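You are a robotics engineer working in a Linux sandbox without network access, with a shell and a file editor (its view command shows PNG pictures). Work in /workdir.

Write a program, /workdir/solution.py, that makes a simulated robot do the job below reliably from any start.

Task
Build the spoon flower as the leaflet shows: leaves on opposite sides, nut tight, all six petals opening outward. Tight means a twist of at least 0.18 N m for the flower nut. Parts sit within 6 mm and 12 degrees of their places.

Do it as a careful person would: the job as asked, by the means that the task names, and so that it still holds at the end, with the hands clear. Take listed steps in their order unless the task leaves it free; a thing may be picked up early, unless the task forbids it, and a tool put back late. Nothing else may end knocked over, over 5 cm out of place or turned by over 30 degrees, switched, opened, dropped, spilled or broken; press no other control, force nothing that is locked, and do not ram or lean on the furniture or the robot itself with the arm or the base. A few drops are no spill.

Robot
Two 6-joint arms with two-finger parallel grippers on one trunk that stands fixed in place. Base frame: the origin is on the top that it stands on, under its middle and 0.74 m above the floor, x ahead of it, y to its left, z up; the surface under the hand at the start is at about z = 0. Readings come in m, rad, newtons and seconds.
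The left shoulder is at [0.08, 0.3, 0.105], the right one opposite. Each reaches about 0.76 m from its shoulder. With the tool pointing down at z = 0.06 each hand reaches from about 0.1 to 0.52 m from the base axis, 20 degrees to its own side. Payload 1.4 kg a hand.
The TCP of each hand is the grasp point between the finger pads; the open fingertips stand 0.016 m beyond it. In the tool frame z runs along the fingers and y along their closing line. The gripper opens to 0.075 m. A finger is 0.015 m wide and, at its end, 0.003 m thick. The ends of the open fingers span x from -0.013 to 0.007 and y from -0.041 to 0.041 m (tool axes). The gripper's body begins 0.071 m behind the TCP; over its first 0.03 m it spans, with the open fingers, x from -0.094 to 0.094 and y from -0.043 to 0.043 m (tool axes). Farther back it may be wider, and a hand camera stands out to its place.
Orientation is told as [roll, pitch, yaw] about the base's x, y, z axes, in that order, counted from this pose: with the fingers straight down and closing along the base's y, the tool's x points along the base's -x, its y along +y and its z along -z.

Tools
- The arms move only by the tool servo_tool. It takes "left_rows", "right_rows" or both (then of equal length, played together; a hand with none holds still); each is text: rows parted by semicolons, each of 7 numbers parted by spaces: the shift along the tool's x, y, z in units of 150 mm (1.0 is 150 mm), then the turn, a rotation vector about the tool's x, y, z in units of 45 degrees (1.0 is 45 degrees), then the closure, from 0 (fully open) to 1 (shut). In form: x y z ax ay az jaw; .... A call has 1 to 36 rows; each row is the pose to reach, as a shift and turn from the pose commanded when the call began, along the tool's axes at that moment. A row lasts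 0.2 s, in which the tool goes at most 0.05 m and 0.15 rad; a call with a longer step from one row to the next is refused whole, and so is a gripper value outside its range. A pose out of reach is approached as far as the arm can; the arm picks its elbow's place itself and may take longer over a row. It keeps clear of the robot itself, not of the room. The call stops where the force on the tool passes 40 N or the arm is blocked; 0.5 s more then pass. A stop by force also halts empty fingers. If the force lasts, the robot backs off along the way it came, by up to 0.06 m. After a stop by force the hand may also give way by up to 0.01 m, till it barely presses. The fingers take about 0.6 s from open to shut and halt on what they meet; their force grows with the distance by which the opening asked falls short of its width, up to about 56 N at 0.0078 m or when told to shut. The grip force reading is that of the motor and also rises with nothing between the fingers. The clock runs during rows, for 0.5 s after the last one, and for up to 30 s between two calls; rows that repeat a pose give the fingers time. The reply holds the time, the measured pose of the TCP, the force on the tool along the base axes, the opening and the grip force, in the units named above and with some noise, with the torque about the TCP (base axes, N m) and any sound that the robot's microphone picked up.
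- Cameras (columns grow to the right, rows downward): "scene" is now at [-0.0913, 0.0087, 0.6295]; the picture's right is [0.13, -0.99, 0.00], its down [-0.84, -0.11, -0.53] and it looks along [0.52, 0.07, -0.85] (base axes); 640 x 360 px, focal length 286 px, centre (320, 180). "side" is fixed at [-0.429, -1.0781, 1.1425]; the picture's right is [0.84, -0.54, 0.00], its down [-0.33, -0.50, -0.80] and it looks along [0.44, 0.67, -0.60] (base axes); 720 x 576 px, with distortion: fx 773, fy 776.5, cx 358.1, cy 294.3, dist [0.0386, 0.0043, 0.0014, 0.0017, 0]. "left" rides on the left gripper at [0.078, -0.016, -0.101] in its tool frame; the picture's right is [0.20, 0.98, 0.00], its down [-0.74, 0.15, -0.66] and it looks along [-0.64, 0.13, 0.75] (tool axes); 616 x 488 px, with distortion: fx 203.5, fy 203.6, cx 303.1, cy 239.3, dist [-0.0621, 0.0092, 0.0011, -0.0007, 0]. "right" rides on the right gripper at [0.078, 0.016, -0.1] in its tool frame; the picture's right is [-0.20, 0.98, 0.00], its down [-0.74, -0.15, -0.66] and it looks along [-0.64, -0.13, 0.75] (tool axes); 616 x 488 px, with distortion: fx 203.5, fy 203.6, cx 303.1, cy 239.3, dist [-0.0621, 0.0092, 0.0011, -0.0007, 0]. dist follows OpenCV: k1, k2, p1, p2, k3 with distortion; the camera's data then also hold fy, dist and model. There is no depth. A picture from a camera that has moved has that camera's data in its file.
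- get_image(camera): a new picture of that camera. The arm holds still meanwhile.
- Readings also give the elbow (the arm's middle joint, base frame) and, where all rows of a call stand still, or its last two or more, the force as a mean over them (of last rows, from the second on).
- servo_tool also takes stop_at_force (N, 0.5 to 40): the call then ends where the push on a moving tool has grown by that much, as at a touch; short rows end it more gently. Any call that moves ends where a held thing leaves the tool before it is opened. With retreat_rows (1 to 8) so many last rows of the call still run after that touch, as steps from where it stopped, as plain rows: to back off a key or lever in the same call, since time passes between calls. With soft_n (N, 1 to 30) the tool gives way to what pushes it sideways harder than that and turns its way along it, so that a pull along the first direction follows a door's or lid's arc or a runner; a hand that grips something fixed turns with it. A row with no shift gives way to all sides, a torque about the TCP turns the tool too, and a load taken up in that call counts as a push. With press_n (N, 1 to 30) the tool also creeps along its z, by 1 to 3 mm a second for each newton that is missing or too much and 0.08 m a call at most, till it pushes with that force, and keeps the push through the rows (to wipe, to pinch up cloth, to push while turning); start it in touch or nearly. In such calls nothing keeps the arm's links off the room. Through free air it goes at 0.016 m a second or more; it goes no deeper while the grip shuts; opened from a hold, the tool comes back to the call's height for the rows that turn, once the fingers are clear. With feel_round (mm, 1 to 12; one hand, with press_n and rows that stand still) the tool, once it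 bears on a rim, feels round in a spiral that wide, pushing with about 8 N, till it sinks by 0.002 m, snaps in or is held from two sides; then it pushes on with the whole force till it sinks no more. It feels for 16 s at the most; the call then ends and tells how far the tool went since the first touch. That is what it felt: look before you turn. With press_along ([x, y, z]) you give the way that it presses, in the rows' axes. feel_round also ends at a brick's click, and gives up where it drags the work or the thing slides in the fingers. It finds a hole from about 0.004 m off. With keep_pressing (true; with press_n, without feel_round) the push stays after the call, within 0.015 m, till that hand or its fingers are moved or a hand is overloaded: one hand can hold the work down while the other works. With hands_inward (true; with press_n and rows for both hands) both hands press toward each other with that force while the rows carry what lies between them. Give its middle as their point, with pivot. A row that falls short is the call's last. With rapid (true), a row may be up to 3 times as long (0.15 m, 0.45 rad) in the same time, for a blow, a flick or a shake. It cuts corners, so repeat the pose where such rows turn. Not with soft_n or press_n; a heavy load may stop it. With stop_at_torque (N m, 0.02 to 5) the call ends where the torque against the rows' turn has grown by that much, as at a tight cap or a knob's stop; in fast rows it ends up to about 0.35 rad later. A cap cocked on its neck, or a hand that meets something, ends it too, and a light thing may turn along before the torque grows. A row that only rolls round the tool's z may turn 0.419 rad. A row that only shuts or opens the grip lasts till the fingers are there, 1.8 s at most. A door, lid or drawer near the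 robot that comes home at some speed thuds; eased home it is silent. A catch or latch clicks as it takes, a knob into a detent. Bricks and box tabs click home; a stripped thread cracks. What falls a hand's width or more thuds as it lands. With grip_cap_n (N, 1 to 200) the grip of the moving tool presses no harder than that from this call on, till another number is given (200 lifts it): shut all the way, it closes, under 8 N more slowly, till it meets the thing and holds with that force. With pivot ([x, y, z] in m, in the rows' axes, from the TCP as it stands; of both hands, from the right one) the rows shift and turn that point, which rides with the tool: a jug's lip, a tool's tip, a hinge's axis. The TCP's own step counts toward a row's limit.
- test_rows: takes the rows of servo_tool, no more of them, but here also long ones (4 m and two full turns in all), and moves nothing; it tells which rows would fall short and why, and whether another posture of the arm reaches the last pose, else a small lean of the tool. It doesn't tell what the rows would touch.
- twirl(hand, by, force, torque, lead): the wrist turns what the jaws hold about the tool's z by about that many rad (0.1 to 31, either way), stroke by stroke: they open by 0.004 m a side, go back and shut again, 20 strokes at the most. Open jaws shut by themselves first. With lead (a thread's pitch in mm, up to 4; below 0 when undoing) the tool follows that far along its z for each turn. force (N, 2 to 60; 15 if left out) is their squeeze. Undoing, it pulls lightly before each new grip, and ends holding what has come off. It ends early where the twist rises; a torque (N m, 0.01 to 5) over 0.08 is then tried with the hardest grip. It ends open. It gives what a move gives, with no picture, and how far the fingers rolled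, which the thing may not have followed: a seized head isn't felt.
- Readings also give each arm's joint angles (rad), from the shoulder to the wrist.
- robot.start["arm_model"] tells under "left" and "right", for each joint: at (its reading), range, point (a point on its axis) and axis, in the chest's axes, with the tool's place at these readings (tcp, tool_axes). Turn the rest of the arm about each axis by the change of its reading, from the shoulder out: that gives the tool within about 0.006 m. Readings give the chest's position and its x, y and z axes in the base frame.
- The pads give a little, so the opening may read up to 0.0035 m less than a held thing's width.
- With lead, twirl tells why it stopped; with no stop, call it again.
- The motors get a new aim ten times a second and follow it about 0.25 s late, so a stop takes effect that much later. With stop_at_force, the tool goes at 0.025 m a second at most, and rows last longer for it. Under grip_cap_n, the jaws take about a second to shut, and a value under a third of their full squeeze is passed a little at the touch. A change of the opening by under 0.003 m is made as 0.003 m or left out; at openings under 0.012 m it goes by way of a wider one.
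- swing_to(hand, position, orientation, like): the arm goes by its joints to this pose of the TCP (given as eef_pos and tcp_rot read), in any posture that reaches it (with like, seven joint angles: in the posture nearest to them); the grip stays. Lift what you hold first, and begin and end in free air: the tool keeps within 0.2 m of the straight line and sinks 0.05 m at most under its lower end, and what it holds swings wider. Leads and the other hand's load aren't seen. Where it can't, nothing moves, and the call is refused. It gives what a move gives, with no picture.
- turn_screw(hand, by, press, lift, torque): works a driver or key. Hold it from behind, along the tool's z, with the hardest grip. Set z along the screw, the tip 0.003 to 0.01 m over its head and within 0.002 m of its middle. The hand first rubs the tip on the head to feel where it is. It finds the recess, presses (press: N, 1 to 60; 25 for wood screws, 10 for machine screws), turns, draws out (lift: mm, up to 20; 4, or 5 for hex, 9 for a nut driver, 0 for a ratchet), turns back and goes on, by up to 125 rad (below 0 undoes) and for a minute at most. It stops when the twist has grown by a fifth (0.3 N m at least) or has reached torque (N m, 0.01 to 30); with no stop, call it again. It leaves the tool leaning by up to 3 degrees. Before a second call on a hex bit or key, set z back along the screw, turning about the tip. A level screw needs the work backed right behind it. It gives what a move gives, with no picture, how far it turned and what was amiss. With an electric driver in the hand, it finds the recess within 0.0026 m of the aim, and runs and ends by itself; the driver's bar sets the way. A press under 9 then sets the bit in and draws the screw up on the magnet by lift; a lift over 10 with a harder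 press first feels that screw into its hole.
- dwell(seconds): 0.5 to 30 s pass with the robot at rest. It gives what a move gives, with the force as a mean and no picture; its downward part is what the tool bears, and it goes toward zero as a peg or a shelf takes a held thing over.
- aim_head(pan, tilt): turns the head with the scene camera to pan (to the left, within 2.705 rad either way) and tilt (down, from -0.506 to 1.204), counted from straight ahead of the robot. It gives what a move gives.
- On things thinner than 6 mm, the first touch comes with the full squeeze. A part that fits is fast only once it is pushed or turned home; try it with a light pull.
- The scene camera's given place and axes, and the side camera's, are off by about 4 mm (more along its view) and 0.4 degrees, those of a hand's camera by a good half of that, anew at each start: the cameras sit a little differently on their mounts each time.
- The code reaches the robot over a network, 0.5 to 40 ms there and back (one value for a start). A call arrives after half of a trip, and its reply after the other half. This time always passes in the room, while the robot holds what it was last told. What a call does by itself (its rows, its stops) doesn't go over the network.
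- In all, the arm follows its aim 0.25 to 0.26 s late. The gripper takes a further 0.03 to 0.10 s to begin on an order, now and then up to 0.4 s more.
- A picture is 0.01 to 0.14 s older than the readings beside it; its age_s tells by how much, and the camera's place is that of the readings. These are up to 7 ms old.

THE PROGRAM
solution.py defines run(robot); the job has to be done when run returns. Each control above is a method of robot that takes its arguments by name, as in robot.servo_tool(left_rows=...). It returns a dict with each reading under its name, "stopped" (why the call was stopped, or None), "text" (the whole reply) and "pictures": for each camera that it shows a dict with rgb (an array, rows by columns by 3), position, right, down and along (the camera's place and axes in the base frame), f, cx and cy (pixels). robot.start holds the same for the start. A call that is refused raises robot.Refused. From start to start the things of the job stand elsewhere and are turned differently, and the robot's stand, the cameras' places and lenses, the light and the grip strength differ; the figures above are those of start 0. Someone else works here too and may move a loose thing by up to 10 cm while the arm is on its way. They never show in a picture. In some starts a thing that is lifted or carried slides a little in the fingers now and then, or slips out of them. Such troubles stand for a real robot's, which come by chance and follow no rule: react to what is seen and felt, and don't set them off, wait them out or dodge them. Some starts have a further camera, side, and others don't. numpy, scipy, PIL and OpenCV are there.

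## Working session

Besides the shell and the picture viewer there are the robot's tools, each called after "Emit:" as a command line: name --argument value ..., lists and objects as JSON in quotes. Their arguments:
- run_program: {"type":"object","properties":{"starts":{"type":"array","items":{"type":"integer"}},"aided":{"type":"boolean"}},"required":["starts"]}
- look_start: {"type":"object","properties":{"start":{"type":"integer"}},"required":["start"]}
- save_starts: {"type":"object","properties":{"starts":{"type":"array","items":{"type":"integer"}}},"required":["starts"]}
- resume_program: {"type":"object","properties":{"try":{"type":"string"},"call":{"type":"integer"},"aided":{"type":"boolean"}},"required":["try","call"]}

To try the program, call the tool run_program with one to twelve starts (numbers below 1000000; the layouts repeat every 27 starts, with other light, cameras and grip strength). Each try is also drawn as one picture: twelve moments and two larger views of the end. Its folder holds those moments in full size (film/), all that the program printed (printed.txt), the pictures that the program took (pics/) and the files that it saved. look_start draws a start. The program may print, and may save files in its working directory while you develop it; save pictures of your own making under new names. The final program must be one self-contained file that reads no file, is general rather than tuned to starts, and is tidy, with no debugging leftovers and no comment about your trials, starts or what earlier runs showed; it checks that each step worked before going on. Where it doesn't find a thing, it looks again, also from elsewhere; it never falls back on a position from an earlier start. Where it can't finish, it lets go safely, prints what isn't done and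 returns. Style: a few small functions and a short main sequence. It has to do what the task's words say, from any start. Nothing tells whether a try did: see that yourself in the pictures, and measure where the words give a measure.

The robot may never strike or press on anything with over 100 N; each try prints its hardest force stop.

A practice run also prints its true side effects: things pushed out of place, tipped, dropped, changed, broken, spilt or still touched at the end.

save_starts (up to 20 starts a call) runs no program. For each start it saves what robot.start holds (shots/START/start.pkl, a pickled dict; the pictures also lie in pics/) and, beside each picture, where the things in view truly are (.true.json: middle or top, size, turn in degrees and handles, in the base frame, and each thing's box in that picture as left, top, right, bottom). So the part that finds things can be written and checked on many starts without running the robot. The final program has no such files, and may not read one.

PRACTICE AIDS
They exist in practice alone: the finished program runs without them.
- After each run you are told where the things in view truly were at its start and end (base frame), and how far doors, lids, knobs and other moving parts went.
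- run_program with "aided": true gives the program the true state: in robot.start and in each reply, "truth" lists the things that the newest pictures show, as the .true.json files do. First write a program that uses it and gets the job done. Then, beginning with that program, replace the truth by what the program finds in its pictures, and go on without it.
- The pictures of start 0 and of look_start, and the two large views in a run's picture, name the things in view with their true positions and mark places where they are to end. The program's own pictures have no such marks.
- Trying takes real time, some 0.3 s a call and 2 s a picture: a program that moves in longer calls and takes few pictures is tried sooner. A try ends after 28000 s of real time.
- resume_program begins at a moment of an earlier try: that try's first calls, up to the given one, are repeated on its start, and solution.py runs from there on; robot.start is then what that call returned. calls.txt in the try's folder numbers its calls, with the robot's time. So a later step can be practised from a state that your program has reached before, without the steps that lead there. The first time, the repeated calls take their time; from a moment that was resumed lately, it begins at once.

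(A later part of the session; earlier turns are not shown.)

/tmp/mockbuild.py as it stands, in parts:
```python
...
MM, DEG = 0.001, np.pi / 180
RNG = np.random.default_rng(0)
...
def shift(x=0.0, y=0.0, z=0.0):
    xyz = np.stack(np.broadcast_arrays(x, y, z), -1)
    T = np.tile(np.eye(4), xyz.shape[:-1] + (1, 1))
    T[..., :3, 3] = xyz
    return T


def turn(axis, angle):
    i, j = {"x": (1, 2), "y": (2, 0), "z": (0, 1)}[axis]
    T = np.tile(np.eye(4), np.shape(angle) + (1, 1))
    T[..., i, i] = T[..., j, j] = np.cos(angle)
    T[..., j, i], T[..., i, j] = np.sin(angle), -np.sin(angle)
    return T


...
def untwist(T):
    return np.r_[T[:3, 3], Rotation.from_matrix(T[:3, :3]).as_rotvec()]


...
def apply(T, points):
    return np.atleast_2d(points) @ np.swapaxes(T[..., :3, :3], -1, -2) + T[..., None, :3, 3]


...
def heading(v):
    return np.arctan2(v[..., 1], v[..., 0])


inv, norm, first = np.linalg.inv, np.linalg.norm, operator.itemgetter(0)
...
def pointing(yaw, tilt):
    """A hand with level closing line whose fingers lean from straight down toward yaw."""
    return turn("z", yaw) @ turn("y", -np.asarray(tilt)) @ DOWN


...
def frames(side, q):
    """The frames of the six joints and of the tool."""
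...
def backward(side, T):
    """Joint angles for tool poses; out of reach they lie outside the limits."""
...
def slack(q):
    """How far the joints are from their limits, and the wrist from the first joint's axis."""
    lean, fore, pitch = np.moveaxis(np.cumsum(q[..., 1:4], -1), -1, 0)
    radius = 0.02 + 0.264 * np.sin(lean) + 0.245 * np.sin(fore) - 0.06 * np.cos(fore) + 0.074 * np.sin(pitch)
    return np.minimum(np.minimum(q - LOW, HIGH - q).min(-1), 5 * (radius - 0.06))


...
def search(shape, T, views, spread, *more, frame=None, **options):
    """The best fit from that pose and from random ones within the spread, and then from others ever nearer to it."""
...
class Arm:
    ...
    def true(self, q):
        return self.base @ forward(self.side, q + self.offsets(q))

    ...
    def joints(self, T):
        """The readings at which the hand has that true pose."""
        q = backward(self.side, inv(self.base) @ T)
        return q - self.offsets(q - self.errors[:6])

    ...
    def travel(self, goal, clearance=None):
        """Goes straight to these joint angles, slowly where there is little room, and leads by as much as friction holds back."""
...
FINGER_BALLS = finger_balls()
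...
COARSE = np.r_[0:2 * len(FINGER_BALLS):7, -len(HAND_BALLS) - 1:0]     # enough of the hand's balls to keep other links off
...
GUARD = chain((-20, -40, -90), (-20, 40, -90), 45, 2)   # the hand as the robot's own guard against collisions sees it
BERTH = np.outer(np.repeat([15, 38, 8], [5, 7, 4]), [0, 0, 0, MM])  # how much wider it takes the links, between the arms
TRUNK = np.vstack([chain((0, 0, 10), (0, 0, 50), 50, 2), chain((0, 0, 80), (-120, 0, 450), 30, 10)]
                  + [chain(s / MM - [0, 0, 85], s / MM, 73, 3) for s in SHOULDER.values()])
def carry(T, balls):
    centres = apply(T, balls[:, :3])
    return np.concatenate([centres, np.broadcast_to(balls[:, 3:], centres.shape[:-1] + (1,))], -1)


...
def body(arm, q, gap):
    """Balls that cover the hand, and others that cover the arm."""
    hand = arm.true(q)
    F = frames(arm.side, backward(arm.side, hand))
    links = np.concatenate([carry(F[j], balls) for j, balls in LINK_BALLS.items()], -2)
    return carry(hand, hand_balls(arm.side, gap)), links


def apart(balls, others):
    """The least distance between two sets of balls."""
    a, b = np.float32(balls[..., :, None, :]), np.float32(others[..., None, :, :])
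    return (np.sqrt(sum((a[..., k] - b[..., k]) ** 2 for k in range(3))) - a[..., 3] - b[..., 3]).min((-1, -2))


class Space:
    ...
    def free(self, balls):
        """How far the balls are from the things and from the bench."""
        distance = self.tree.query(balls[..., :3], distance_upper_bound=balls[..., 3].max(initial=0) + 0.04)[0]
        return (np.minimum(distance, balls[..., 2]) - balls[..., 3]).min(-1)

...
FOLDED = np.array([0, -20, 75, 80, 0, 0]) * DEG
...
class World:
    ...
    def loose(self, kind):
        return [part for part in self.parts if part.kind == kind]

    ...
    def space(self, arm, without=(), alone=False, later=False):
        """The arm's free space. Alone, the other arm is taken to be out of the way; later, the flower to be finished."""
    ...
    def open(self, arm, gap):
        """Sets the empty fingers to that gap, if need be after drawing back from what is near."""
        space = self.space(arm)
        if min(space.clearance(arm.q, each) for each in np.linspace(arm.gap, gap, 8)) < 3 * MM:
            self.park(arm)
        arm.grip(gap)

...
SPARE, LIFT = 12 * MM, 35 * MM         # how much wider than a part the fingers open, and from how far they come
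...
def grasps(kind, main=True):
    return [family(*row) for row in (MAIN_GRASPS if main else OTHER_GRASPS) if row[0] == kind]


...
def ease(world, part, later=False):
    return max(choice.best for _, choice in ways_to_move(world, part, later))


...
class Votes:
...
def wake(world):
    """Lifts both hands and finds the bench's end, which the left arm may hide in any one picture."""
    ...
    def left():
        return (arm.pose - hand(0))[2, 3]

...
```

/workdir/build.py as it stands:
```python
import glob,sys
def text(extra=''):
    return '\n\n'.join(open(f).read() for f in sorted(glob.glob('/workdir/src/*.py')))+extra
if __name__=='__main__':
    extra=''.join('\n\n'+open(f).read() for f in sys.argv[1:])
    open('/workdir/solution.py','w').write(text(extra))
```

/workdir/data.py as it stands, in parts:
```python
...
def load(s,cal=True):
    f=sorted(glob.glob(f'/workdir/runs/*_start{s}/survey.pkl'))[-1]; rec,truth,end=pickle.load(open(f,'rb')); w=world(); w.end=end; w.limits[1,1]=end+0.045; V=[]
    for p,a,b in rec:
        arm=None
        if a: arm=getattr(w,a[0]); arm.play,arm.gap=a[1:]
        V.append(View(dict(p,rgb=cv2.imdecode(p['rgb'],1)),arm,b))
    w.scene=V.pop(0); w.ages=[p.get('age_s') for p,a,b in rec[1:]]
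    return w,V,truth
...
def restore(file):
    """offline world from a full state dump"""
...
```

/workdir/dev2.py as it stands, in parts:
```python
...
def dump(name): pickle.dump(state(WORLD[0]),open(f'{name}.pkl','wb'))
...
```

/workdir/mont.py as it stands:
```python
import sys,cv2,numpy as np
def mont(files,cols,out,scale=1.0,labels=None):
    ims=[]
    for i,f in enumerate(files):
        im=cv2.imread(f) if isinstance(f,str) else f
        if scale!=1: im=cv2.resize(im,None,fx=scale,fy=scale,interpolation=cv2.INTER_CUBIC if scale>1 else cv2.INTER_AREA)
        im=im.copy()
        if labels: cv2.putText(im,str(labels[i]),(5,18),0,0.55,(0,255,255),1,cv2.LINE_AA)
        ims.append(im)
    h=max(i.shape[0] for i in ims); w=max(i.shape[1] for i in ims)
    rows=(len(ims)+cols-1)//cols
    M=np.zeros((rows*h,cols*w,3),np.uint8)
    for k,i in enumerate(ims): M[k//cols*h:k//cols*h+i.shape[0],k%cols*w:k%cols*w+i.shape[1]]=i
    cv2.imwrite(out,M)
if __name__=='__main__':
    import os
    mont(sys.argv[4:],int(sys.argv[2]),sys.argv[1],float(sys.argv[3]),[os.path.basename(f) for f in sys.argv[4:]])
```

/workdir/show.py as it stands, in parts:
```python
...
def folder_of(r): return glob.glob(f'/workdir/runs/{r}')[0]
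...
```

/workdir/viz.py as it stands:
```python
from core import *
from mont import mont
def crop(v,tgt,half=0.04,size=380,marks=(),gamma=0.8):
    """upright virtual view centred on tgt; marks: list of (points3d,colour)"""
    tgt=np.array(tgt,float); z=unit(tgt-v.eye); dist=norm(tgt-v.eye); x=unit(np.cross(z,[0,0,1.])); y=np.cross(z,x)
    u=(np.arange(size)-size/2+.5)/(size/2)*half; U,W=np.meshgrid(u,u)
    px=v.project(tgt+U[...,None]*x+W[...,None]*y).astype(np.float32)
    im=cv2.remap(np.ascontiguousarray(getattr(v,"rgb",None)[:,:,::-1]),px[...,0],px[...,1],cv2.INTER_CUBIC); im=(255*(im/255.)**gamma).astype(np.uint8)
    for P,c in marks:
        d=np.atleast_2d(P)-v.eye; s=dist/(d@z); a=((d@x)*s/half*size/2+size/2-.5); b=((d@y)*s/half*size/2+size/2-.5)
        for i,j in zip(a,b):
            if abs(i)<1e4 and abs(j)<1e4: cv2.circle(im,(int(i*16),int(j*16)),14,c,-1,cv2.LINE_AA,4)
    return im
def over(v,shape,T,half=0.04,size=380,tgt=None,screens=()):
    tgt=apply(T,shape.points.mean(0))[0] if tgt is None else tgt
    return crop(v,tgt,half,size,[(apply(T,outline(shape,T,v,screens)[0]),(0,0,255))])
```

View /workdir/v/a.png

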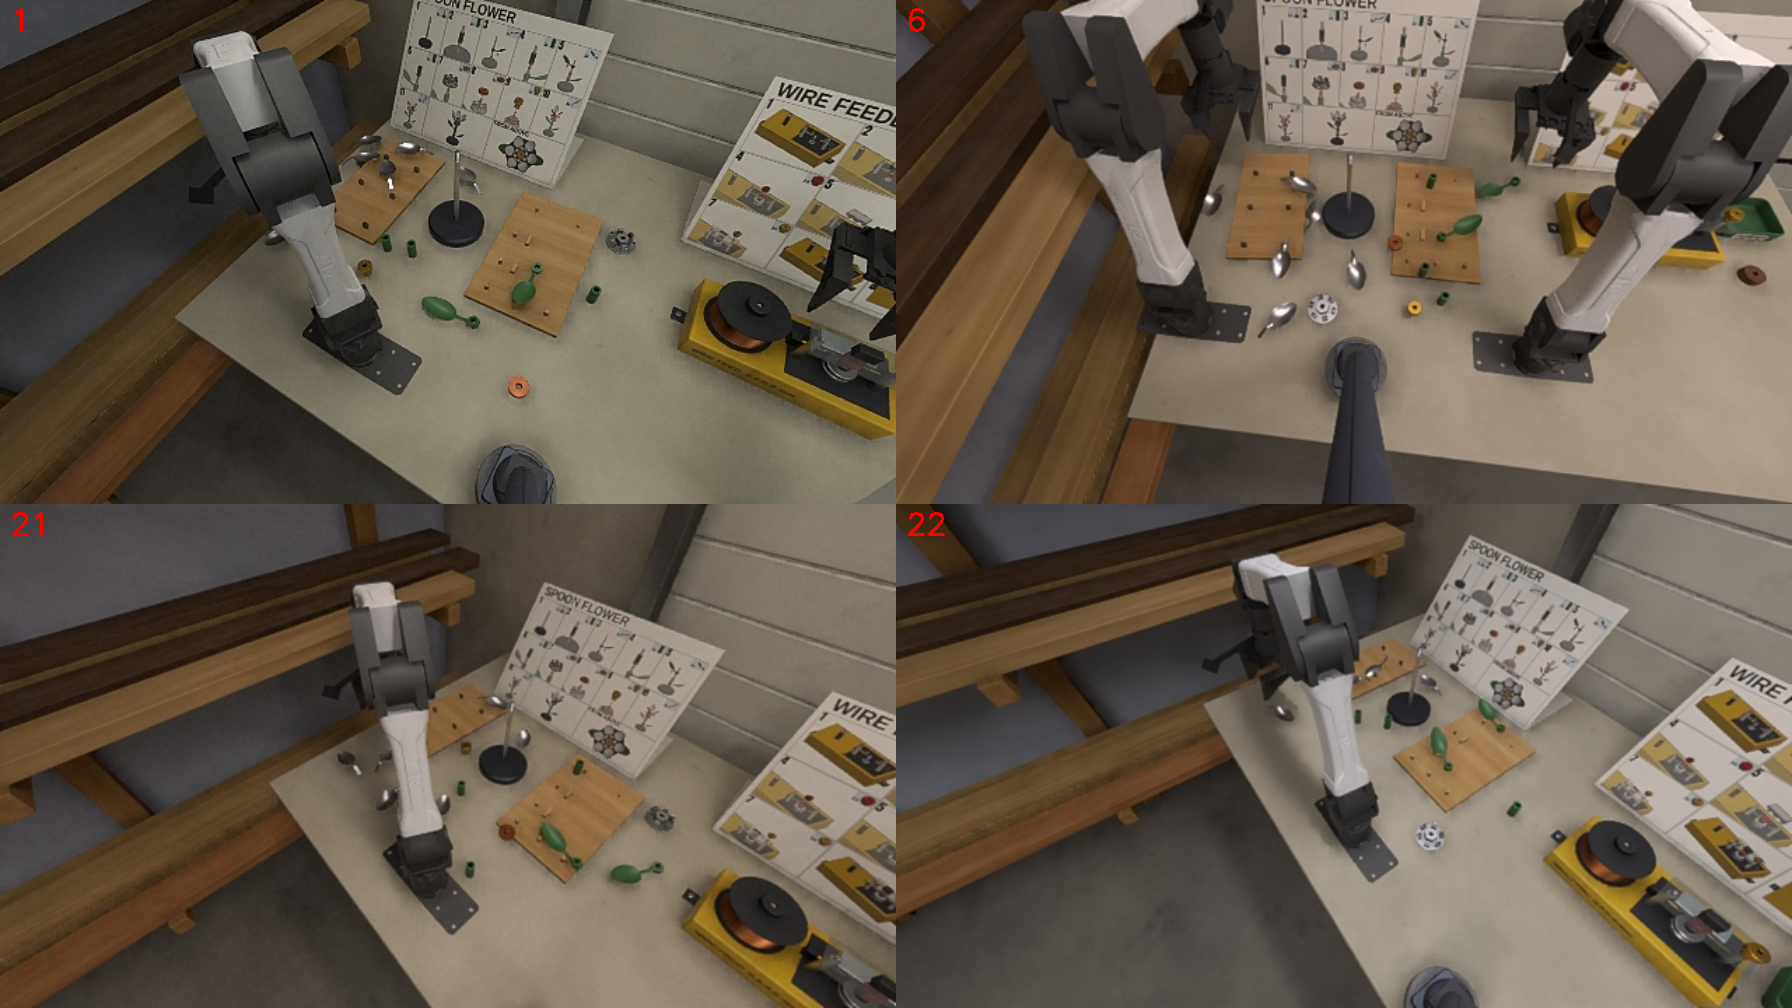

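```bash
cd /workdir; export OMP_NUM_THREADS=1; cat data.py core.py; cat > t40.py <<'EOF'
"""why can't a part be taken? t40.py RUN kind x y"""
from show import *
def comps(sp,q,gap):
    hand, links = body(sp.arm, q, gap)
    fingers, bulk = np.split(hand, [2 * len(FINGER_BALLS)], -2)
    whole, wide, guard = (np.concatenate([hand[..., COARSE, :], rest], -2) for rest in (links, links + BERTH, carry(sp.arm.true(q), GUARD)))
    inside = np.minimum(whole[..., :3] - sp.limits[0], sp.limits[1] - whole[..., :3]).min(-1) - whole[..., 3]
    return np.stack([sp.free(bulk)-8*MM, sp.free(links)-8*MM, apart(guard, TRUNK)-8*MM, apart(guard, links[..., :5, :])-8*MM, apart(links[..., 5:, :], TRUNK)-8*MM, inside.min(-1)-8*MM, sp.free(fingers),(slack(q)/DEG-2)*.4*MM],-1)
def why(w,p,n=3,later=False):
    for arm in w.arms:
        sp=w.space(arm,[p],alone=True,later=later)
        for ch in grasps(p.kind)+grasps(p.kind,False):
            P=p.T@ch.poses; C=np.min([comps(sp,arm.joints(shift(z=l)@P),ch.width+SPARE) for l in (0,LIFT/3,LIFT)],0)
            for i in np.argsort(-C.min(1))[:n]: print(arm.side,ch.width,'bulk links guardT guardL linkT inside fing slack',(C[i]/MM).clip(-99,99).round(),'tilt',round(np.arccos(-P[i,2,2])/DEG),'q',(arm.joints(P[i])/DEG).round())
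if __name__=='__main__':
    w=restore(pickle.load(open(folder_of(sys.argv[1])+'/survey0.pkl','rb')))
    for p in w.loose(sys.argv[2]):
        e=ease(w,p); print(p.kind,p.middle/MM,e/MM)
        if e<-0.01: why(w,p)
EOF
python3 t40.py 052_start48 sleeve; python3 t40.py 052_start49 nut; python3 t40.py 052_start28 nut
```

```text
"""offline replay of survey records"""
from core import *
import pickle,glob,os,time
NAME={'stem sleeve':'sleeve','spoon leaf':'leaf','petal holder':'holder','centre disc':'disc','flower nut':'nut','spoon petal':'petal'}
def truth_pose(t):
    k=NAME[t['name']]; return k,shift(*t['centre'])@turn('z',t['yaw']*DEG)@turn('y',t['tilt']*DEG)@shift(*-SHAPES[k].middle)
def world():
    w=World.__new__(World); w.robot=None; w.arms=[]
    for side in('left','right'):
        a=Arm.__new__(Arm); a.side=side; a.errors,a.play,a.gap,a.bias=ERROR_MEAN.copy(),np.zeros(6),0.075,np.zeros(6); a.q=FOLDED+[0.4 if side=='left' else -0.4,0,0,0,0,0]; w.arms.append(a)
    w.left,w.right=w.arms; w.parts=[]; w.stand=None; w.limits=np.array([[-0.35,-0.8,-1],[0.9,0.9,2]]); w.clutter=np.array([[0,0,-1.]]); return w
def load(s,cal=True):
    f=sorted(glob.glob(f'/workdir/runs/*_start{s}/survey.pkl'))[-1]; rec,truth,end=pickle.load(open(f,'rb')); w=world(); w.end=end; w.limits[1,1]=end+0.045; V=[]
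    for p,a,b in rec:
        arm=None
        if a: arm=getattr(w,a[0]); arm.play,arm.gap=a[1:]
        V.append(View(dict(p,rgb=cv2.imdecode(p['rgb'],1)),arm,b))
    w.scene=V.pop(0); w.ages=[p.get('age_s') for p,a,b in rec[1:]]
    return w,V,truth
def kind(t): return NAME.get(t['name'],t['name'].replace(' parts','').replace('flower ',''))
def calibrated(s):
    """cached: views calibrated on stand and boards"""
    w,V,truth=load(s); f=f'/tmp/cal{s}.pkl'
    if not os.path.exists(f):
        FLAT=np.array([0.03,0.03,1e-4,1e-4,1e-4,0.2]); Q=Votes(V,w.end); things=[]
        for k in('stand','stem board','petal board'):
            G=[guess(Q,k,0,p,0) for p in Q.peaks(k) if all(norm((p-t.middle)[:2])>0.1 for t in things)]; T,m=max(G,key=lambda g:g[1]); T[2,3]=0
            p=Part(k,T); p.spread=FLAT; things.append(p)
        calibrate(w.arms,V,things,(50,40,30,24,18,12,8,6,4,3,2,2,1.5))
        pickle.dump(([a.errors for a in w.arms],[v.noise for v in V],[(p.kind,p.T) for p in things]),open(f,'wb'))
    E,N,P=pickle.load(open(f,'rb'))
    for a,e in zip(w.arms,E): a.errors=e
    for v,n in zip(V,N): v.noise=n; v.place()
    w.parts=[Part(*p) for p in P]; w.stand=w.parts[0]
    return w,V,truth
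def ortho(V,P,far=0.5):
    S=[]
    for v in V:
        px=v.project(P); im=sample(v.rgb,px).astype(np.float16); im[~v.shows(px)|(norm(P-v.eye,axis=-1)>far)]=np.nan; S.append(im)
    S=np.sort(np.array(S),0); n=(S[...,:1]==S[...,:1]).sum(0); return np.nan_to_num(np.take_along_axis(S,(n//2)[None].clip(max=len(S)-1),0)[0])[...,::-1].astype(np.uint8)
def run(folder,state='survey0',upto=999):
    """world (from a state dump) and views of a run folder"""
    folder=glob.glob(f'/workdir/runs/{folder}*')[0] if not os.path.isdir(f'/workdir/runs/{folder}') else f'/workdir/runs/{folder}'
    w=world(); V=[]; w.built=[]; S=None
    if os.path.exists(f'{folder}/{state}.pkl'):
        S=pickle.load(open(f'{folder}/{state}.pkl','rb')); w.end=S['end']; w.limits[1,1]=w.end+0.045; w.clutter=S['clutter']; w.built=S['built']; w.truth=S['truth']
        w.parts=[Part(k,T,s) for k,T,s,*_ in S['parts']]; w.stand=w.parts[0]
        for a,e in zip(w.arms,S['errors']): a.errors=e
    for n in range(upto):
        f=f'{folder}/view{n}.pkl'
        if not os.path.exists(f): break
        V.append(view(w,f,S is None)); V[-1].n=n
    return w,V
def view(w,f,own=False):
    p,a,b,e=pickle.load(open(f,'rb'))[:4]; arm=None
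    if a:
        arm=getattr(w,a[0]); arm.play,arm.gap=a[1:]
        if own: arm.errors=e
    return View(dict(p,rgb=cv2.imdecode(p['rgb'],1)),arm,b)
def restore(file):
    """offline world from a full state dump"""
    S=pickle.load(open(file,'rb')) if isinstance(file,str) else file; w=world(); w.built={}; w.end=S['end']; w.limits[1,1]=w.end+0.045; w.tight=S['tight']; w.truth=S['truth']
    if S['clutter'] is not None: w.clutter=S['clutter']
    for a,*x in zip(w.arms,S['errors'],S['jaw'],S['bias'],S['play'],S['q'],S['gap']): a.errors,a.jaw,a.bias,a.play,a.q,a.gap=x
    for k,T,s,side,hold,width in S['parts']:
        p=Part(k,T,s); p.arm,p.hold,p.width=side and getattr(w,side),hold,width; w.parts.append(p)
    if w.parts: w.stand=w.parts[0]
    for k,T in S['built'].items(): w.record(k,w.stand.T@T)
    return w
import glob
for _f in sorted(glob.glob('/workdir/src/*.py')): exec(compile(open(_f).read(),_f,'exec'))
np.set_printoptions(precision=2,suppress=True,linewidth=200)
_vinit=View.__init__
def _keep(s,p,*a): _vinit(s,p,*a); s.rgb=p['rgb']
View.__init__=_keep
sleeve [232.74 400.79  18.04] 3.5500000000000003
sleeve [458.06 266.34  27.95] 4.0
sleeve [119.46 256.21  18.48] -inf
left 0.016 bulk links guardT guardL linkT inside fing slack [ -2.  72. -22.  -6.  67.  99.  20. -22.] tilt 54 q [ -54.    6.  137.   92.  -11. -170.]
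left 0.016 bulk links guardT guardL linkT inside fing slack [ 15.  95. -21. -12.  56.  99.  20. -22.] tilt 45 q [ -45.   -3.  139.   90.   -7. -171.]
left 0.016 bulk links guardT guardL linkT inside fing slack [  5.  96. -23. -14.  54.  99.  20. -23.] tilt 45 q [-19.  -3. 139.  90.   8. 173.]
left 0.016 bulk links guardT guardL linkT inside fing slack [-99. -56. -31. -21.  55.  99.   3. -25.] tilt 90 q [ 38.  43. 138.  92.  25. 179.]
left 0.016 bulk links guardT guardL linkT inside fing slack [-99. -56. -46. -32.  40.  99.   3. -25.] tilt 90 q [ 49.  42. 142.  89.  26. 179.]
left 0.016 bulk links guardT guardL linkT inside fing slack [-99. -56. -26.  -9.  70.  99.   3. -25.] tilt 90 q [ 28.  44. 134.  94.  23. 180.]
right 0.016 bulk links guardT guardL linkT inside fing slack [  3.  74. -11.  84.  19.  99. -10. -11.] tilt 36 q [  80.   74.   15.  112.  -26. -132.]
right 0.016 bulk links guardT guardL linkT inside fing slack [  6.  73.  -6.  71.  12.  99. -12. -13.] tilt 36 q [  81.   75.   15.  116.  -21. -143.]
right 0.016 bulk links guardT guardL linkT inside fing slack [ -5.  72. -13.  99.  60.  99.  14.  -8.] tilt 45 q [ 76.  73.  14.  83. -43. -79.]
right 0.016 bulk links guardT guardL linkT inside fing slack [-98. -39.   2.  -0. -31.  99.  20. -30.] tilt 90 q [ 86.  93.  15. 160.   4. 182.]
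right 0.016 bulk links guardT guardL linkT inside fing slack [-98. -39.   9.  -5. -10.  99.  20. -30.] tilt 90 q [ 83.  93.  15. 160.  -5. 182.]
right 0.016 bulk links guardT guardL linkT inside fing slack [-98. -39.  -8.   3. -46.  99.  19. -30.] tilt 90 q [ 89.  93.  15. 159.  13. 182.]
nut [132.83 382.55  13.41] -inf
left 0.025 bulk links guardT guardL linkT inside fing slack [ 30.  99.  -7.   2.  58.  99.  14. -12.] tilt 40 q [ 67.  -6. 139.  84.  25. 147.]
left 0.025 bulk links guardT guardL linkT inside fing slack [ 43.  99. -10.  -1.  57.  99.  14. -14.] tilt 35 q [ 60.  -9. 139.  84.  20. 150.]
left 0.025 bulk links guardT guardL linkT inside fing slack [ 43.  99. -14.   1.  50.  99.  14. -10.] tilt 35 q [ 63. -12. 141.  82.  24. 142.]
left 0.0156 bulk links guardT guardL linkT inside fing slack [-99. -99.  24.  -5.  99.  99. -69. -52.] tilt 162 q [  46.  106.   95. -214.    2. -179.]
left 0.0156 bulk links guardT guardL linkT inside fing slack [-99. -99.  28.  -7.  98.  99. -69. -52.] tilt 162 q [  51.  106.   95. -215.    4. -172.]
left 0.0156 bulk links guardT guardL linkT inside fing slack [-99. -99.  21.  -4.  98.  99. -69. -52.] tilt 162 q [  40.  106.   95. -214.    0.  175.]
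right 0.025 bulk links guardT guardL linkT inside fing slack [-11.  75. -25.  99.  19.  99. -28.  -8.] tilt 40 q [  77.   77.   14.  101.  -40. -109.]
right 0.025 bulk links guardT guardL linkT inside fing slack [  1.  75. -30.  99.  10.  99. -29.  -8.] tilt 35 q [  78.   76.   14.   99.  -35. -106.]
right 0.025 bulk links guardT guardL linkT inside fing slack [-14.  74. -23.  99.  15.  99. -31. -10.] tilt 40 q [  77.   78.   14.  109.  -37. -123.]
right 0.0156 bulk links guardT guardL linkT inside fing slack [-67. -99.   3.  -1. -29.  99.  60. -24.] tilt 162 q [  84.  112.   14. -142.    1.  177.]
right 0.0156 bulk links guardT guardL linkT inside fing slack [-67. -99.   4.  13. -35.  99.  60. -23.] tilt 162 q [  85.  112.   14. -142.    4. -173.]
right 0.0156 bulk links guardT guardL linkT inside fing slack [-67. -99.   5.  -2. -22.  99.  60. -22.] tilt 162 q [  82.  112.   14. -142.   -2.  167.]
nut [176.77 379.16  12.87] -inf
left 0.025 bulk links guardT guardL linkT inside fing slack [43. 99. -3. 23. 63. 99. 13. -3.] tilt 35 q [ 53. -10. 138.  75.  27. 124.]
left 0.025 bulk links guardT guardL linkT inside fing slack [68. 99. -4. 27. 59. 99. 13. -3.] tilt 25 q [ 43. -15. 139.  73.  19. 123.]
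left 0.025 bulk links guardT guardL linkT inside fing slack [56. 99.  2. 27. 65. 94. 13. -5.] tilt 30 q [ 47. -11. 137.  75.  21. 129.]
left 0.0156 bulk links guardT guardL linkT inside fing slack [-99. -99.  57.  -4.  99.  99. -70. -51.] tilt 162 q [  35.  106.   89. -211.    1. -183.]
left 0.0156 bulk links guardT guardL linkT inside fing slack [-99. -99.  53.  -4.  99.  99. -70. -51.] tilt 162 q [  31.  106.   89. -211.   -2.  171.]
left 0.0156 bulk links guardT guardL linkT inside fing slack [-99. -99.  57.  -6.  99.  89. -70. -51.] tilt 162 q [  40.  106.   90. -211.    3. -176.]
right 0.025 bulk links guardT guardL linkT inside fing slack [-15.  77. -15.  99.  51.  99. -17.  -8.] tilt 40 q [ 74.  76.  14.  76. -36. -67.]
right 0.025 bulk links guardT guardL linkT inside fing slack [-15.  76. -14.  99.  55.  99. -23.  -8.] tilt 40 q [ 74.  76.  14.  86. -38. -83.]
right 0.025 bulk links guardT guardL linkT inside fing slack [ -5.  77. -23.  99.  42.  99. -20.  -8.] tilt 35 q [ 75.  75.  14.  78. -31. -67.]
right 0.0156 bulk links guardT guardL linkT inside fing slack [-67. -99.  16.   7. -15.  99.  60. -24.] tilt 162 q [  82.  112.   14. -143.    5. -175.]
right 0.0156 bulk links guardT guardL linkT inside fing slack [-67. -99.  22.  -2.  -8.  99.  60. -23.] tilt 162 q [  80.  112.   14. -143.    2.  175.]
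right 0.0156 bulk links guardT guardL linkT inside fing slack [-67. -99.  14.  25. -22.  99.  59. -23.] tilt 162 q [  83.  112.   14. -143.    8. -165.]
```

```bash
cd /workdir; export OMP_NUM_THREADS=1; cat t21.py; ls runs/*/stop*.pkl | wc -l; grep -h "STOP" runs/04[3-9]*/log.txt runs/05*/log.txt | grep -v torque\'\:.*xxxx | cut -c1-260 | grep -iv "stop servo_tool torque\|twist" | head -20; python3 - <<'EOF'
import pickle
s=pickle.load(open('/workdir/shots/21/start.pkl','rb'))
for j in s['arm_model']['left']['joints'] if 'joints' in s['arm_model']['left'] else [s['arm_model']['left']]: print(j)
EOF
```

```text
from data import *
import re,sys
w=world()
for a in w.arms: a.errors=np.zeros_like(a.errors)
def pose(r,side):
    T=shift(*r[side+'_eef_pos']); T[:3,:3]=Rotation.from_euler('xyz',r[side+'_tcp_rot']).as_matrix(); return backward(side,T@DOWN)
names=['finger']*(2*len(FINGER_BALLS))+['palm']*12+['wrist']*2+['stick']*4+['lens']+['upper']*5+['elbow']*2+['fore']*5+['j4']*2+['j5']*2
for f in sorted(glob.glob('runs/05*/stop*.pkl')):
    a,r,cmd=pickle.load(open(f,'rb')); key=[k for k in r if 'reach' in k]
    if not key or 'other arm' not in r[key[0]]: continue
    side=key[0].split()[0]; row=int(re.search(r'row (\d+)',r[key[0]])[1]); rows=np.array([x.split() for x in a[side+'_rows'].split(';')],float)
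    k=0 if side=='left' else 1; me,ot=w.arms[k],w.arms[1-k]; qo=pose(r,ot.side)
    B=np.concatenate(body(ot,qo,r[ot.side+'_finger_gap']))
    print(f,side,r[key[0]],len(rows),'gaps',r['left_finger_gap'],r['right_finger_gap'])
    for lab,q in [('got',pose(r,side))]+[(f'row{i+1}',backward(side,cmd[k]@twist(rows[i,:6]*np.repeat([0.15,np.pi/4],3)))) for i in range(max(0,row-2),min(row+1,len(rows)))]:
        A=np.concatenate(body(me,q,r[side+'_finger_gap'])); D=norm(A[:,None,:3]-B[None,:,:3],axis=-1)-A[:,None,3]-B[None,:,3]
        best={}
        for i,j in zip(*np.unravel_index(np.argsort(D.ravel())[:400],D.shape)): best.setdefault((names[i],names[j]),round(D[i,j]/MM))
        print('  ',lab,list(best.items())[:5])
print()
def segs(side,q):
    F=frames(side,q); P=[f[:3,3] for f in F]; T=F[-1]
    L=lambda a,b:np.linspace(a,b,15)
    return dict(upper=L(P[1],P[2]),fore=L(P[2],P[3]),fore2=L(apply(F[2],[-.06,0,.03])[0],apply(F[2],[-.06,0,.245])[0]),w=L(P[3],P[4]),h=L(P[4],apply(T,[-.044,0,-.1])[0]),palm=apply(T,np.linspace([-.1,0,-.09],[0,0,-.09],9)),axis=apply(T,np.linspace([0,0,-.12],[0,0,-.06],5)),tip=apply(T,np.linspace([0,0,-.06],[0,0,0],5)),cam=apply(T,[[.085,0,-.115]]))
def dist(ql,qr):
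    A,B=segs('left',ql),segs('right',qr); out={}
    for i in A:
        for j in B:
            k=tuple(sorted((i,j))); out[k]=min(out.get(k,9),norm(A[i][:,None]-B[j],axis=-1).min())
    return out
OK=[]
for f in glob.glob('runs/050*/view*.pkl'):
    S=pickle.load(open(f,'rb'))[4]; OK.append(dist(*S['q']))
keys=list(OK[0]); M=np.array([[o[k] for k in keys] for o in OK])
for f in sorted(glob.glob('runs/05*/stop*.pkl')):
    a,r,cmd=pickle.load(open(f,'rb')); key=[k for k in r if 'reach' in k]
    if not key or 'other arm' not in r[key[0]]: continue
    side=key[0].split()[0]; row=int(re.search(r'row (\d+)',r[key[0]])[1]); rows=np.array([x.split() for x in a[side+'_rows'].split(';')],float)
    k=0 if side=='left' else 1; q=[pose(r,'left'),pose(r,'right')]; q[k]=backward(side,cmd[k]@twist(rows[row-1,:6]*np.repeat([0.15,np.pi/4],3))); d=dist(*q)
    print(f,[(kk,round(d[kk]/MM),round(M[:,i].min()/MM),int((M[:,i]<d[kk]).sum())) for i,kk in enumerate(keys) if (M[:,i]<d[kk]).sum()<12])
16
  664 c843 v56 STOP servo_tool stopped in row 4 (left hand): the torque grew by the amount asked; the commanded pose is now the measured one {'left_contact_force': [-0.6, 1.3, 0.7], 'left_wrist_torque': [0.0, 0.02, -0.13], 'left_finger_force': 16.4, 'right_con
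  674 c850 v56 STOP servo_tool stopped in row 16 (left hand): the torque grew by the amount asked; the commanded pose is now the measured one {'left_contact_force': [-0.6, 1.3, -0.1], 'left_wrist_torque': [-0.16, -0.01, 0.01], 'left_finger_force': 36.7, 'right
    9 c13 v1 STOP servo_tool stopped in row 4 (right hand): the force on the tool passed its limit at 40 N (the readings are from after the stop); the commanded pose is now the measured one {'left_contact_force': [-0.2, -0.2, 0.3], 'left_wrist_torque': [-0.01,
   14 c20 v1 STOP servo_tool stopped in row 4 (right hand): the force on the tool passed its limit at 48 N (the readings are from after the stop); the commanded pose is now the measured one {'left_contact_force': [0.4, 0.3, 0.2], 'left_wrist_torque': [-0.01, 0
   18 c27 v1 STOP servo_tool None {'left_contact_force': [-0.5, 0.3, -0.4], 'left_wrist_torque': [0.01, 0.05, -0.02], 'left_finger_force': 0.1, 'right_contact_force': [1.6, -6.9, 11.5], 'right_wrist_torque': [-0.13, 0.19, 0.06], 'right_finger_force': 0.0, 'rig
   36 c46 v1 STOP servo_tool stopped in row 5 (right hand): the force on the tool passed its limit at 40 N (the readings are from after the stop); the commanded pose is now the measured one {'left_contact_force': [0.9, 0.4, -0.2], 'left_wrist_torque': [0.05, 0
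  172 c1105 v28 STOP servo_tool None {'left_contact_force': [-1.8, 0.9, 5.5], 'left_wrist_torque': [0.17, 0.54, -0.05], 'left_finger_force': 56.5, 'left hand out of reach, approached as far as the arm can': 'row 10 (row 10: joint 4 at its end (1 is at the shou
 1634 c1174 v217 STOP servo_tool stopped in row 7 (left hand): the torque grew by the amount asked; the commanded pose is now the measured one {'left_contact_force': [0.2, 0.9, 0.7], 'left_wrist_torque': [0.01, -0.03, -0.19], 'left_finger_force': 16.4, 'right_
 1709 c1237 v226 STOP servo_tool None {'left_contact_force': [-0.8, 0.6, -4.0], 'left_wrist_torque': [-0.05, -0.11, 0.0], 'left_finger_force': 56.8, 'left hand out of reach, approached as far as the arm can': 'row 6 (row 6: the arm would meet the other arm; sh
  456 c260 v76 STOP servo_tool None {'left_contact_force': [-1.7, -2.7, 3.4], 'left_wrist_torque': [0.03, -0.08, -0.02], 'left_finger_force': 0.0, 'left hand out of reach, approached as far as the arm can': 'row 13 (row 13: the arm would meet the other arm; sh
  458 c262 v76 STOP servo_tool None {'left_contact_force': [-0.9, -2.5, 3.5], 'left_wrist_torque': [0.08, -0.1, -0.06], 'left_finger_force': 0.0, 'right_contact_force': [-0.6, -0.4, 0.7], 'right_wrist_torque': [-0.02, -0.02, 0.03], 'right_finger_force': 0.1, '
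 2197 c1483 v284 STOP servo_tool stopped in row 7 (left hand): the torque grew by the amount asked; the commanded pose is now the measured one {'left_contact_force': [-0.6, 0.2, 0.6], 'left_wrist_torque': [0.01, -0.04, -0.17], 'left_finger_force': 17.2, 'right
 2457 c1653 v312 STOP servo_tool None {'left_contact_force': [-2.0, 3.4, -1.9], 'left_wrist_torque': [0.04, -0.04, 0.0], 'left_finger_force': 57.7, 'left hand out of reach, approached as far as the arm can': 'row 1 (row 1: the arm would meet the other arm; sho
    2 c3 v0 STOP servo_tool stopped in row 9 (left hand): the force on the tool passed its limit at 40 N (the readings are from after the stop); the commanded pose is now the measured one {'left_contact_force': [-0.4, -0.6, 2.2], 'left_wrist_torque': [0.2, -0.
 1324 c967 v135 STOP servo_tool stopped in row 7 (left hand): the torque grew by the amount asked; the commanded pose is now the measured one {'left_contact_force': [0.7, 0.6, 1.1], 'left_wrist_torque': [0.04, 0.01, -0.13], 'left_finger_force': 16.8, 'right_co
{'at': [-1.08856, 0.38519, 0.0, 1.4104, 1.33954, 1.58005, -1.07163], 'range': [[-2.58309, 3.01942], [-1.53589, 2.05949], [0.0, 0.0], [0.03491, 3.05433], [-1.53589, 1.53589], [0.03491, 3.10669], [-2.05949, 2.05949]], 'point': [[0.06, 0.3, -0.0409], [0.0693, 0.3177, 0.0], [0.0693, 0.3177, 0.0], [0.1153, 0.4056, 0.2447], [0.2323, 0.629, 0.2485], [0.2508, 0.6645, 0.1748], [0.2323, 0.6298, 0.1393]], 'axis': [[0.0, 0.0, -1.0], [-0.886, 0.4638, 0.0], [0.0, 0.0, 0.0], [-0.886, 0.4638, 0.0], [-0.886, 0.4638, 0.0], [0.4638, 0.8859, 0.0064], [0.0052, -0.0099, 0.9999]], 'slides': [False, False, False, False, False, False, False], 'tcp': [0.1876, 0.6304, 0.0085], 'tool_axes': [[-0.9998, -0.017, 0.005], [-0.017, 0.9998, 0.01], [-0.0052, 0.0099, -0.9999]]}
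```

```bash
cd /workdir; cat > x3.py <<'EOF'
def run(robot):
    w=World(robot); wake(w); out=[]
    for a in w.arms: a.travel(FOLDED+[0,0.3,0,0,0,0])
    def test(a,poses):
        rows=[np.r_[untwist(T)/np.repeat([0.15,np.pi/4],3),0.5] for T in inv(a.command)@poses]
        try: r=robot.test_rows(**{a.side+'_rows':'; '.join(' '.join(f'{x:.5f}' for x in row) for row in rows)})
        except robot.Refused as e: return 'refused '+str(e)
        return r['text'] if isinstance(r,dict) else r
    for a,n in ((w.left,330),(w.right,120)):
        if a is w.right: w.left.travel(FOLDED+[0.8,0,0,0,0,0])
        k=0
        while k<n:
            az=RNG.uniform(-1.2,1.2) if a is w.left else RNG.uniform(-1.5,-0.2); z=RNG.uniform(0.02,0.07)
            yaw=az+RNG.uniform(-np.pi,np.pi); tilt=RNG.uniform(-25,55)*DEG; roll=RNG.normal(0,0.15)*(k%2)
            r=np.linspace(0.2,0.04,33); P=shift(0.06+r*np.cos(az),0.3+r*np.sin(az),z)@pointing(yaw,tilt)@turn('x',roll)
            s=slack(backward(a.side,P))
            if s[:15].min()<0.05: continue
            P=np.r_[[shift(z=0.1)@P[0]],P]; k+=1; t=test(a,P); out.append((a.side,P,t,[x.q for x in w.arms]))
            if k<4: print(t)
    pickle.dump(out,open('probe.pkl','wb'))
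EOF
python3 build.py dev2.py x3.py
```

```text
(no output)
```

Emit:
run_program --starts '[21]' --aided true

```text
start 21: the program ran to its end; ended at 37 s after 463 calls; force stops 0; side effects: none; picture: runs/053_start21/film.png
truly, at the start (base frame, m): stem sleeve middle [0.237, 0.402, 0.018], turned 137.0 degrees; stem sleeve middle [0.461, 0.267, 0.028], turned -21.0 degrees; stem sleeve middle [0.123, 0.258, 0.018], turned -127.0 degrees; spoon leaf middle [0.346, 0.058, 0.012], turned 150.0 degrees; spoon leaf middle [0.282, 0.179, 0.022], turned 79.0 degrees; petal holder middle [0.488, 0.085, 0.009], turned -176.0 degrees; centre disc middle [0.232, 0.267, 0.013], turned -11.0 degrees; spoon petal middle [0.174, 0.59, 0.003], turned 21.0 degrees; spoon petal middle [0.119, 0.493, 0.003], turned -168.0 degrees; spoon petal middle [0.495, 0.559, 0.013], turned -74.0 degrees; spoon petal middle [0.168, 0.393, 0.003], turned 31.0 degrees; spoon petal middle [0.104, 0.636, 0.003], turned 90.0 degrees; spoon petal middle [0.466, 0.421, 0.003], turned -157.0 degrees; flower nut middle [0.327, 0.482, 0.013], turned -103.0 degrees; guard nut middle [0.368, -0.278, 0.108], turned -90.0 degrees; roller guard middle [0.368, -0.23, 0.106], turned -90.0 degrees
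truly, at the end (base frame, m): stem sleeve middle [0.237, 0.402, 0.018], turned 137.0 degrees; stem sleeve middle [0.461, 0.267, 0.028], turned -21.0 degrees; stem sleeve middle [0.123, 0.258, 0.018], turned -127.0 degrees; spoon leaf middle [0.346, 0.058, 0.012], turned 150.0 degrees; spoon leaf middle [0.282, 0.179, 0.022], turned 79.0 degrees; petal holder middle [0.488, 0.085, 0.009], turned -176.0 degrees; centre disc middle [0.232, 0.267, 0.013], turned -11.0 degrees; spoon petal middle [0.174, 0.59, 0.003], turned 21.0 degrees; spoon petal middle [0.119, 0.493, 0.003], turned -168.0 degrees; spoon petal middle [0.495, 0.559, 0.013], turned -74.0 degrees; spoon petal middle [0.168, 0.393, 0.003], turned 31.0 degrees; spoon petal middle [0.104, 0.636, 0.003], turned 90.0 degrees; spoon petal middle [0.466, 0.421, 0.003], turned -157.0 degrees; flower nut middle [0.327, 0.482, 0.013], turned -103.0 degrees; guard nut middle [0.368, -0.278, 0.108], turned -90.0 degrees; roller guard middle [0.368, -0.23, 0.106], turned -90.0 degrees
left hand would fall short: row 15, 16, 17, 18, 19, 20, 21, 22, 23, 24, 25, 26, 27, 28, 29, 30, 31, 32, 33, 34 (row 15: the arm would meet the robot's body; short by 0.005 m and 0.0 rad; no clear posture reaches the last pose from here)
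left hand would fall short: row 2, 3, 4, 5, 6, 7, 8, 9, 10, 11, 12, 13, 14, 15, 16, 17, 18, 19, 20, 21, 22, 23, 24, 25, 26, 27, 28, 29, 30, 31, 32, 33, 34 (row 2: the arm would meet the robot's body; short by 0.004 m and 0.0 rad; no clear posture reaches the last pose from here)
left hand would fall short: row 22, 23, 24, 25, 26, 27, 28, 29, 30, 31, 32, 33, 34 (row 22: the arm would meet the robot's body; short by 0.004 m and 0.0 rad; no clear posture reaches the last pose from here)
right hand would fall short: row 2, 3, 4, 5, 6, 7, 8, 9, 10, 11, 12, 13, 14, 15, 16, 17, 18, 19, 20, 21, 22, 23, 24, 25, 26, 27, 28, 29, 30, 31, 32, 33, 34 (row 2: the arm would meet the robot's body; short by 0.027 m and 0.0 rad; no clear posture reaches the last pose from here)
right hand would fall short: row 11, 12, 13, 14, 15, 16, 17, 18, 19, 20, 21, 22, 23, 24, 25, 26, 27, 28, 29, 30, 31, 32, 33, 34 (row 11: the arm would meet the robot's body; short by 0.004 m and 0.0 rad; no clear posture reaches the last pose from here)
right hand would fall short: row 24, 25, 26, 27, 28, 29, 30, 31, 32, 33, 34 (row 24: the arm would meet the other arm; short by 0.006 m and 0.0 rad; no clear posture reaches the last pose from here)
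```

```bash
cd /workdir; export OMP_NUM_THREADS=1; cat > t41.py <<'EOF'
from data import *
import re,collections
D=pickle.load(open('runs/053_start21/probe.pkl','rb')); B=[]
for side,P,t,q in D:
    m=re.search(r'\(row (\d+): ([^;]*); short by ([\d.]+) m',t)
    if not m: B.append((side,'none',None,P[-1],q)); continue
    r=int(m[1])
    if r<=2: B.append((side,'early '+m[2],None,P[r-1],q)); continue
    s=min(float(m[3]),0.005)/0.005; T=P[r-1].copy(); T[:3,3]+=s*(P[r-2]-P[r-1])[:3,3]
    B.append((side,m[2],T,P[r-1],q))
if __name__=='__main__':
    print(collections.Counter((b[0],b[1]) for b in B))
    for side in 'left','right':
      for why in "the arm would meet the robot's body","the arm would meet the other arm","the arm would meet itself":
        T=np.array([b[2] for b in B if b[0]==side and b[1]==why])
        if len(T): 
            d=apart(carry(T,GUARD),TRUNK); print(side,why,len(T),np.percentile(d/MM,[0,5,25,50,75,95,100]),'radius',np.percentile(norm(T[:,:2,3]-[.06,.3],axis=1)/MM,[0,5,25,50,75,100]))
    T=np.array([b[2] for b in B if b[0]=='left' and b[2] is not None]); r=norm(T[:,:2,3]-[.06,.3],axis=1); why=[b[1] for b in B if b[0]=='left' and b[2] is not None]
    for i in np.argsort(r)[:25]: print(round(r[i]/MM),round(T[i,2,3]/MM),'az',round(heading(T[i,:3,3]-[.06,.3,0])/DEG),(backward('left',T[i])/DEG).round(),why[i][-12:],round(apart(carry(T[i],GUARD),TRUNK)/MM))
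EOF
python3 t41.py
```

```text
Counter({('left', "the arm would meet the robot's body"): 259, ('right', "the arm would meet the robot's body"): 67, ('left', 'early joint 4 at its end (1 is at the shoulder)'): 52, ('right', 'the arm would meet the other arm'): 22, ('right', 'early joint 4 at its end (1 is at the shoulder)'): 21, ('left', "early the arm would meet the robot's body"): 15, ('right', "early the arm would meet the robot's body"): 6, ('left', 'early joint 6 at its end (1 is at the shoulder)'): 2, ('left', 'early joint 4, 6 at its end (1 is at the shoulder)'): 2, ('right', 'early the arm would meet the other arm'): 2, ('right', "early the arm can't take that pose from this posture"): 1, ('right', 'early joint 6 at its end (1 is at the shoulder)'): 1})
left the arm would meet the robot's body 259 [-38.99 -30.11 -20.21 -14.08   3.7   54.93  74.7 ] radius [ 74. 100. 125. 135. 150. 200.]
right the arm would meet the robot's body 67 [-36.86 -17.4   12.28  31.1   44.54  59.86  68.27] radius [ 95.  104.3 127.  135.  149.  190. ]
right the arm would meet the other arm 22 [-33.79 -26.6  -20.43  -9.31   5.81  16.79  22.64] radius [ 95.   100.   116.25 130.   142.75 170.  ]
74 28 az 6 [ 20. -18. 146.  65.  -0. -24.] robot's body -19
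80 65 az 14 [ -2. -44. 145.  73. -14. -28.] robot's body -21
90 51 az -15 [ -6. -35. 145.  68.  -1. -23.] robot's body -19
90 60 az -23 [  0. -27. 142.  71.   8. -16.] robot's body -10
90 36 az 10 [ 20. -34. 148.  64.  -1. -24.] robot's body -23
94 70 az 9 [ 14. -41. 142.  71.  -4. -27.] robot's body -15
94 60 az -42 [-41. -37. 143.  69.  -8. -33.] robot's body -17
95 58 az -11 [ 10. -35. 144.  68.   7. -18.] robot's body -17
95 69 az -59 [-62. -28. 139.  73. -10. -30.] robot's body 2
99 62 az 25 [ 24. -47. 146.  67.  -8. -28.] robot's body -23
99 51 az 6 [  8. -32. 144.  67.  -8. -38.] robot's body -17
100 61 az 27 [ -6. -45. 147.  72. -31. -52.] robot's body -31
100 46 az -53 [-61. -44. 149.  64. -13. -32.] robot's body -27
100 47 az -10 [ 19. -32. 147.  65.  13. -14.] robot's body -18
100 32 az 0 [-31. -11. 143.  65. -10.  30.] robot's body -11
104 28 az 25 [ -7. -10. 144.  63. -11.  32.] robot's body -9
104 63 az -45 [-40. -27. 139.  68.   0. -10.] robot's body 14
105 31 az 50 [ 34. -25. 146.  62.  -2.  33.] robot's body -16
105 41 az -52 [-43. -34. 147.  63.  -3. -35.] robot's body -21
105 69 az 37 [ 47. -29. 139.  70.  -0. -23.] robot's body 4
105 25 az -23 [-26. -31. 149.  60. -12. -43.] robot's body -23
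105 42 az 35 [ 52. -12. 139.  66.   7. -14.] robot's body 14
105 49 az -24 [ -2. -20. 141.  68.   6. -32.] robot's body -8
109 52 az -5 [-29. -18. 140.  69.  -7.  34.] robot's body -4
109 65 az 14 [ -2. -27. 139.  70.  -2.  35.] robot's body -4
```

```bash
cd /workdir; export OMP_NUM_THREADS=1; cat > t42.py <<'EOF'
from t41 import *
from scipy.optimize import least_squares
T=np.array([b[2] for b in B if b[0]=='left' and b[2] is not None]); F=frames('left',backward('left',T))
def seg(P,a,b):
    d=b-a; t=np.clip(((P-a)*d).sum(-1)/(d*d).sum(-1),0,1); return norm(P-a-t[...,None]*d,axis=-1)
def parts(x,K):
    balls=x[:4*K].reshape(K,4); P=apply(T,balls[:,:3]*MM)/MM; top,ru,dx,ry=x[4*K:]
    base=seg(P,np.array([60,300,0.]),np.array([60,300,top]))-50-balls[:,3]
    L=apply(inv(F[1]),P*MM)/MM
    up=seg(L,np.array([0,0,dx]),np.array([0,0,264.]))-ru-balls[:,3]
    return np.stack([base,up],-1)
def res(x,K): return parts(x,K).min((1,2))
best=None
for K in 2,3,4,6:
  best=None
  for t in range(14):
    x=np.r_[np.c_[RNG.uniform(-100,100,K),RNG.uniform(-45,45,K),RNG.uniform(-130,-20,K),RNG.uniform(20,50,K)].ravel(),100,35,20,0]
    s=least_squares(res,x,args=(K,),loss='soft_l1',f_scale=2,max_nfev=80)
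    if best is None or s.cost<best.cost: best=s
  r=res(best.x,K); p=parts(best.x,K).reshape(len(T),-1).argmin(1)
  print(K,np.percentile(r,[0,5,25,50,75,95,100]).round(1),best.x[4*K:]); print(np.c_[best.x[:4*K].reshape(K,4),np.bincount(p,minlength=2*K).reshape(K,2)].round())
EOF
timeout 500 python3 t42.py
```

```text
2 [-6.9 -2.3 -0.9 -0.1  0.7  3.7 14.3] [126.3  159.04 241.98   0.  ]
[[ -46.   -0. -229.   83.    5.  178.]
 [ -30.   -3. -241.   68.    0.   76.]]
3 [-7.7 -2.1 -0.8 -0.1  0.8  3.5 13.9] [134.08 168.39 246.06   0.  ]
[[ -48.   -1. -225.   76.    5.   57.]
 [ -44.   -0. -236.   74.    0.  154.]
 [ -18.   -3. -244.   49.    0.   43.]]
4 [-9.  -1.8 -0.9 -0.1  0.7  3.6 14.9] [ 90.09 159.8  249.24   0.  ]
[[ 101.  -20. -107.   22.   11.    1.]
 [ -15.  -85. -112.   13.   10.    0.]
 [ -43.   -0. -239.   84.    0.  147.]
 [ -46.   -0. -226.   87.    0.   90.]]
6 [-7.5 -1.9 -0.9 -0.1  0.7  3.7 14.4] [123.75 164.34 249.76   0.41]
[[ -41.  -15. -129.   41.    0.    0.]
 [ -55.   12.  -96.    1.    0.    0.]
 [   9.  -31.  -87.   10.    0.    0.]
 [ -43.   -0. -239.   79.    0.  155.]
 [ 105.  -33. -121.    4.    6.    1.]
 [ -47.   -0. -225.   83.    5.   92.]]
```

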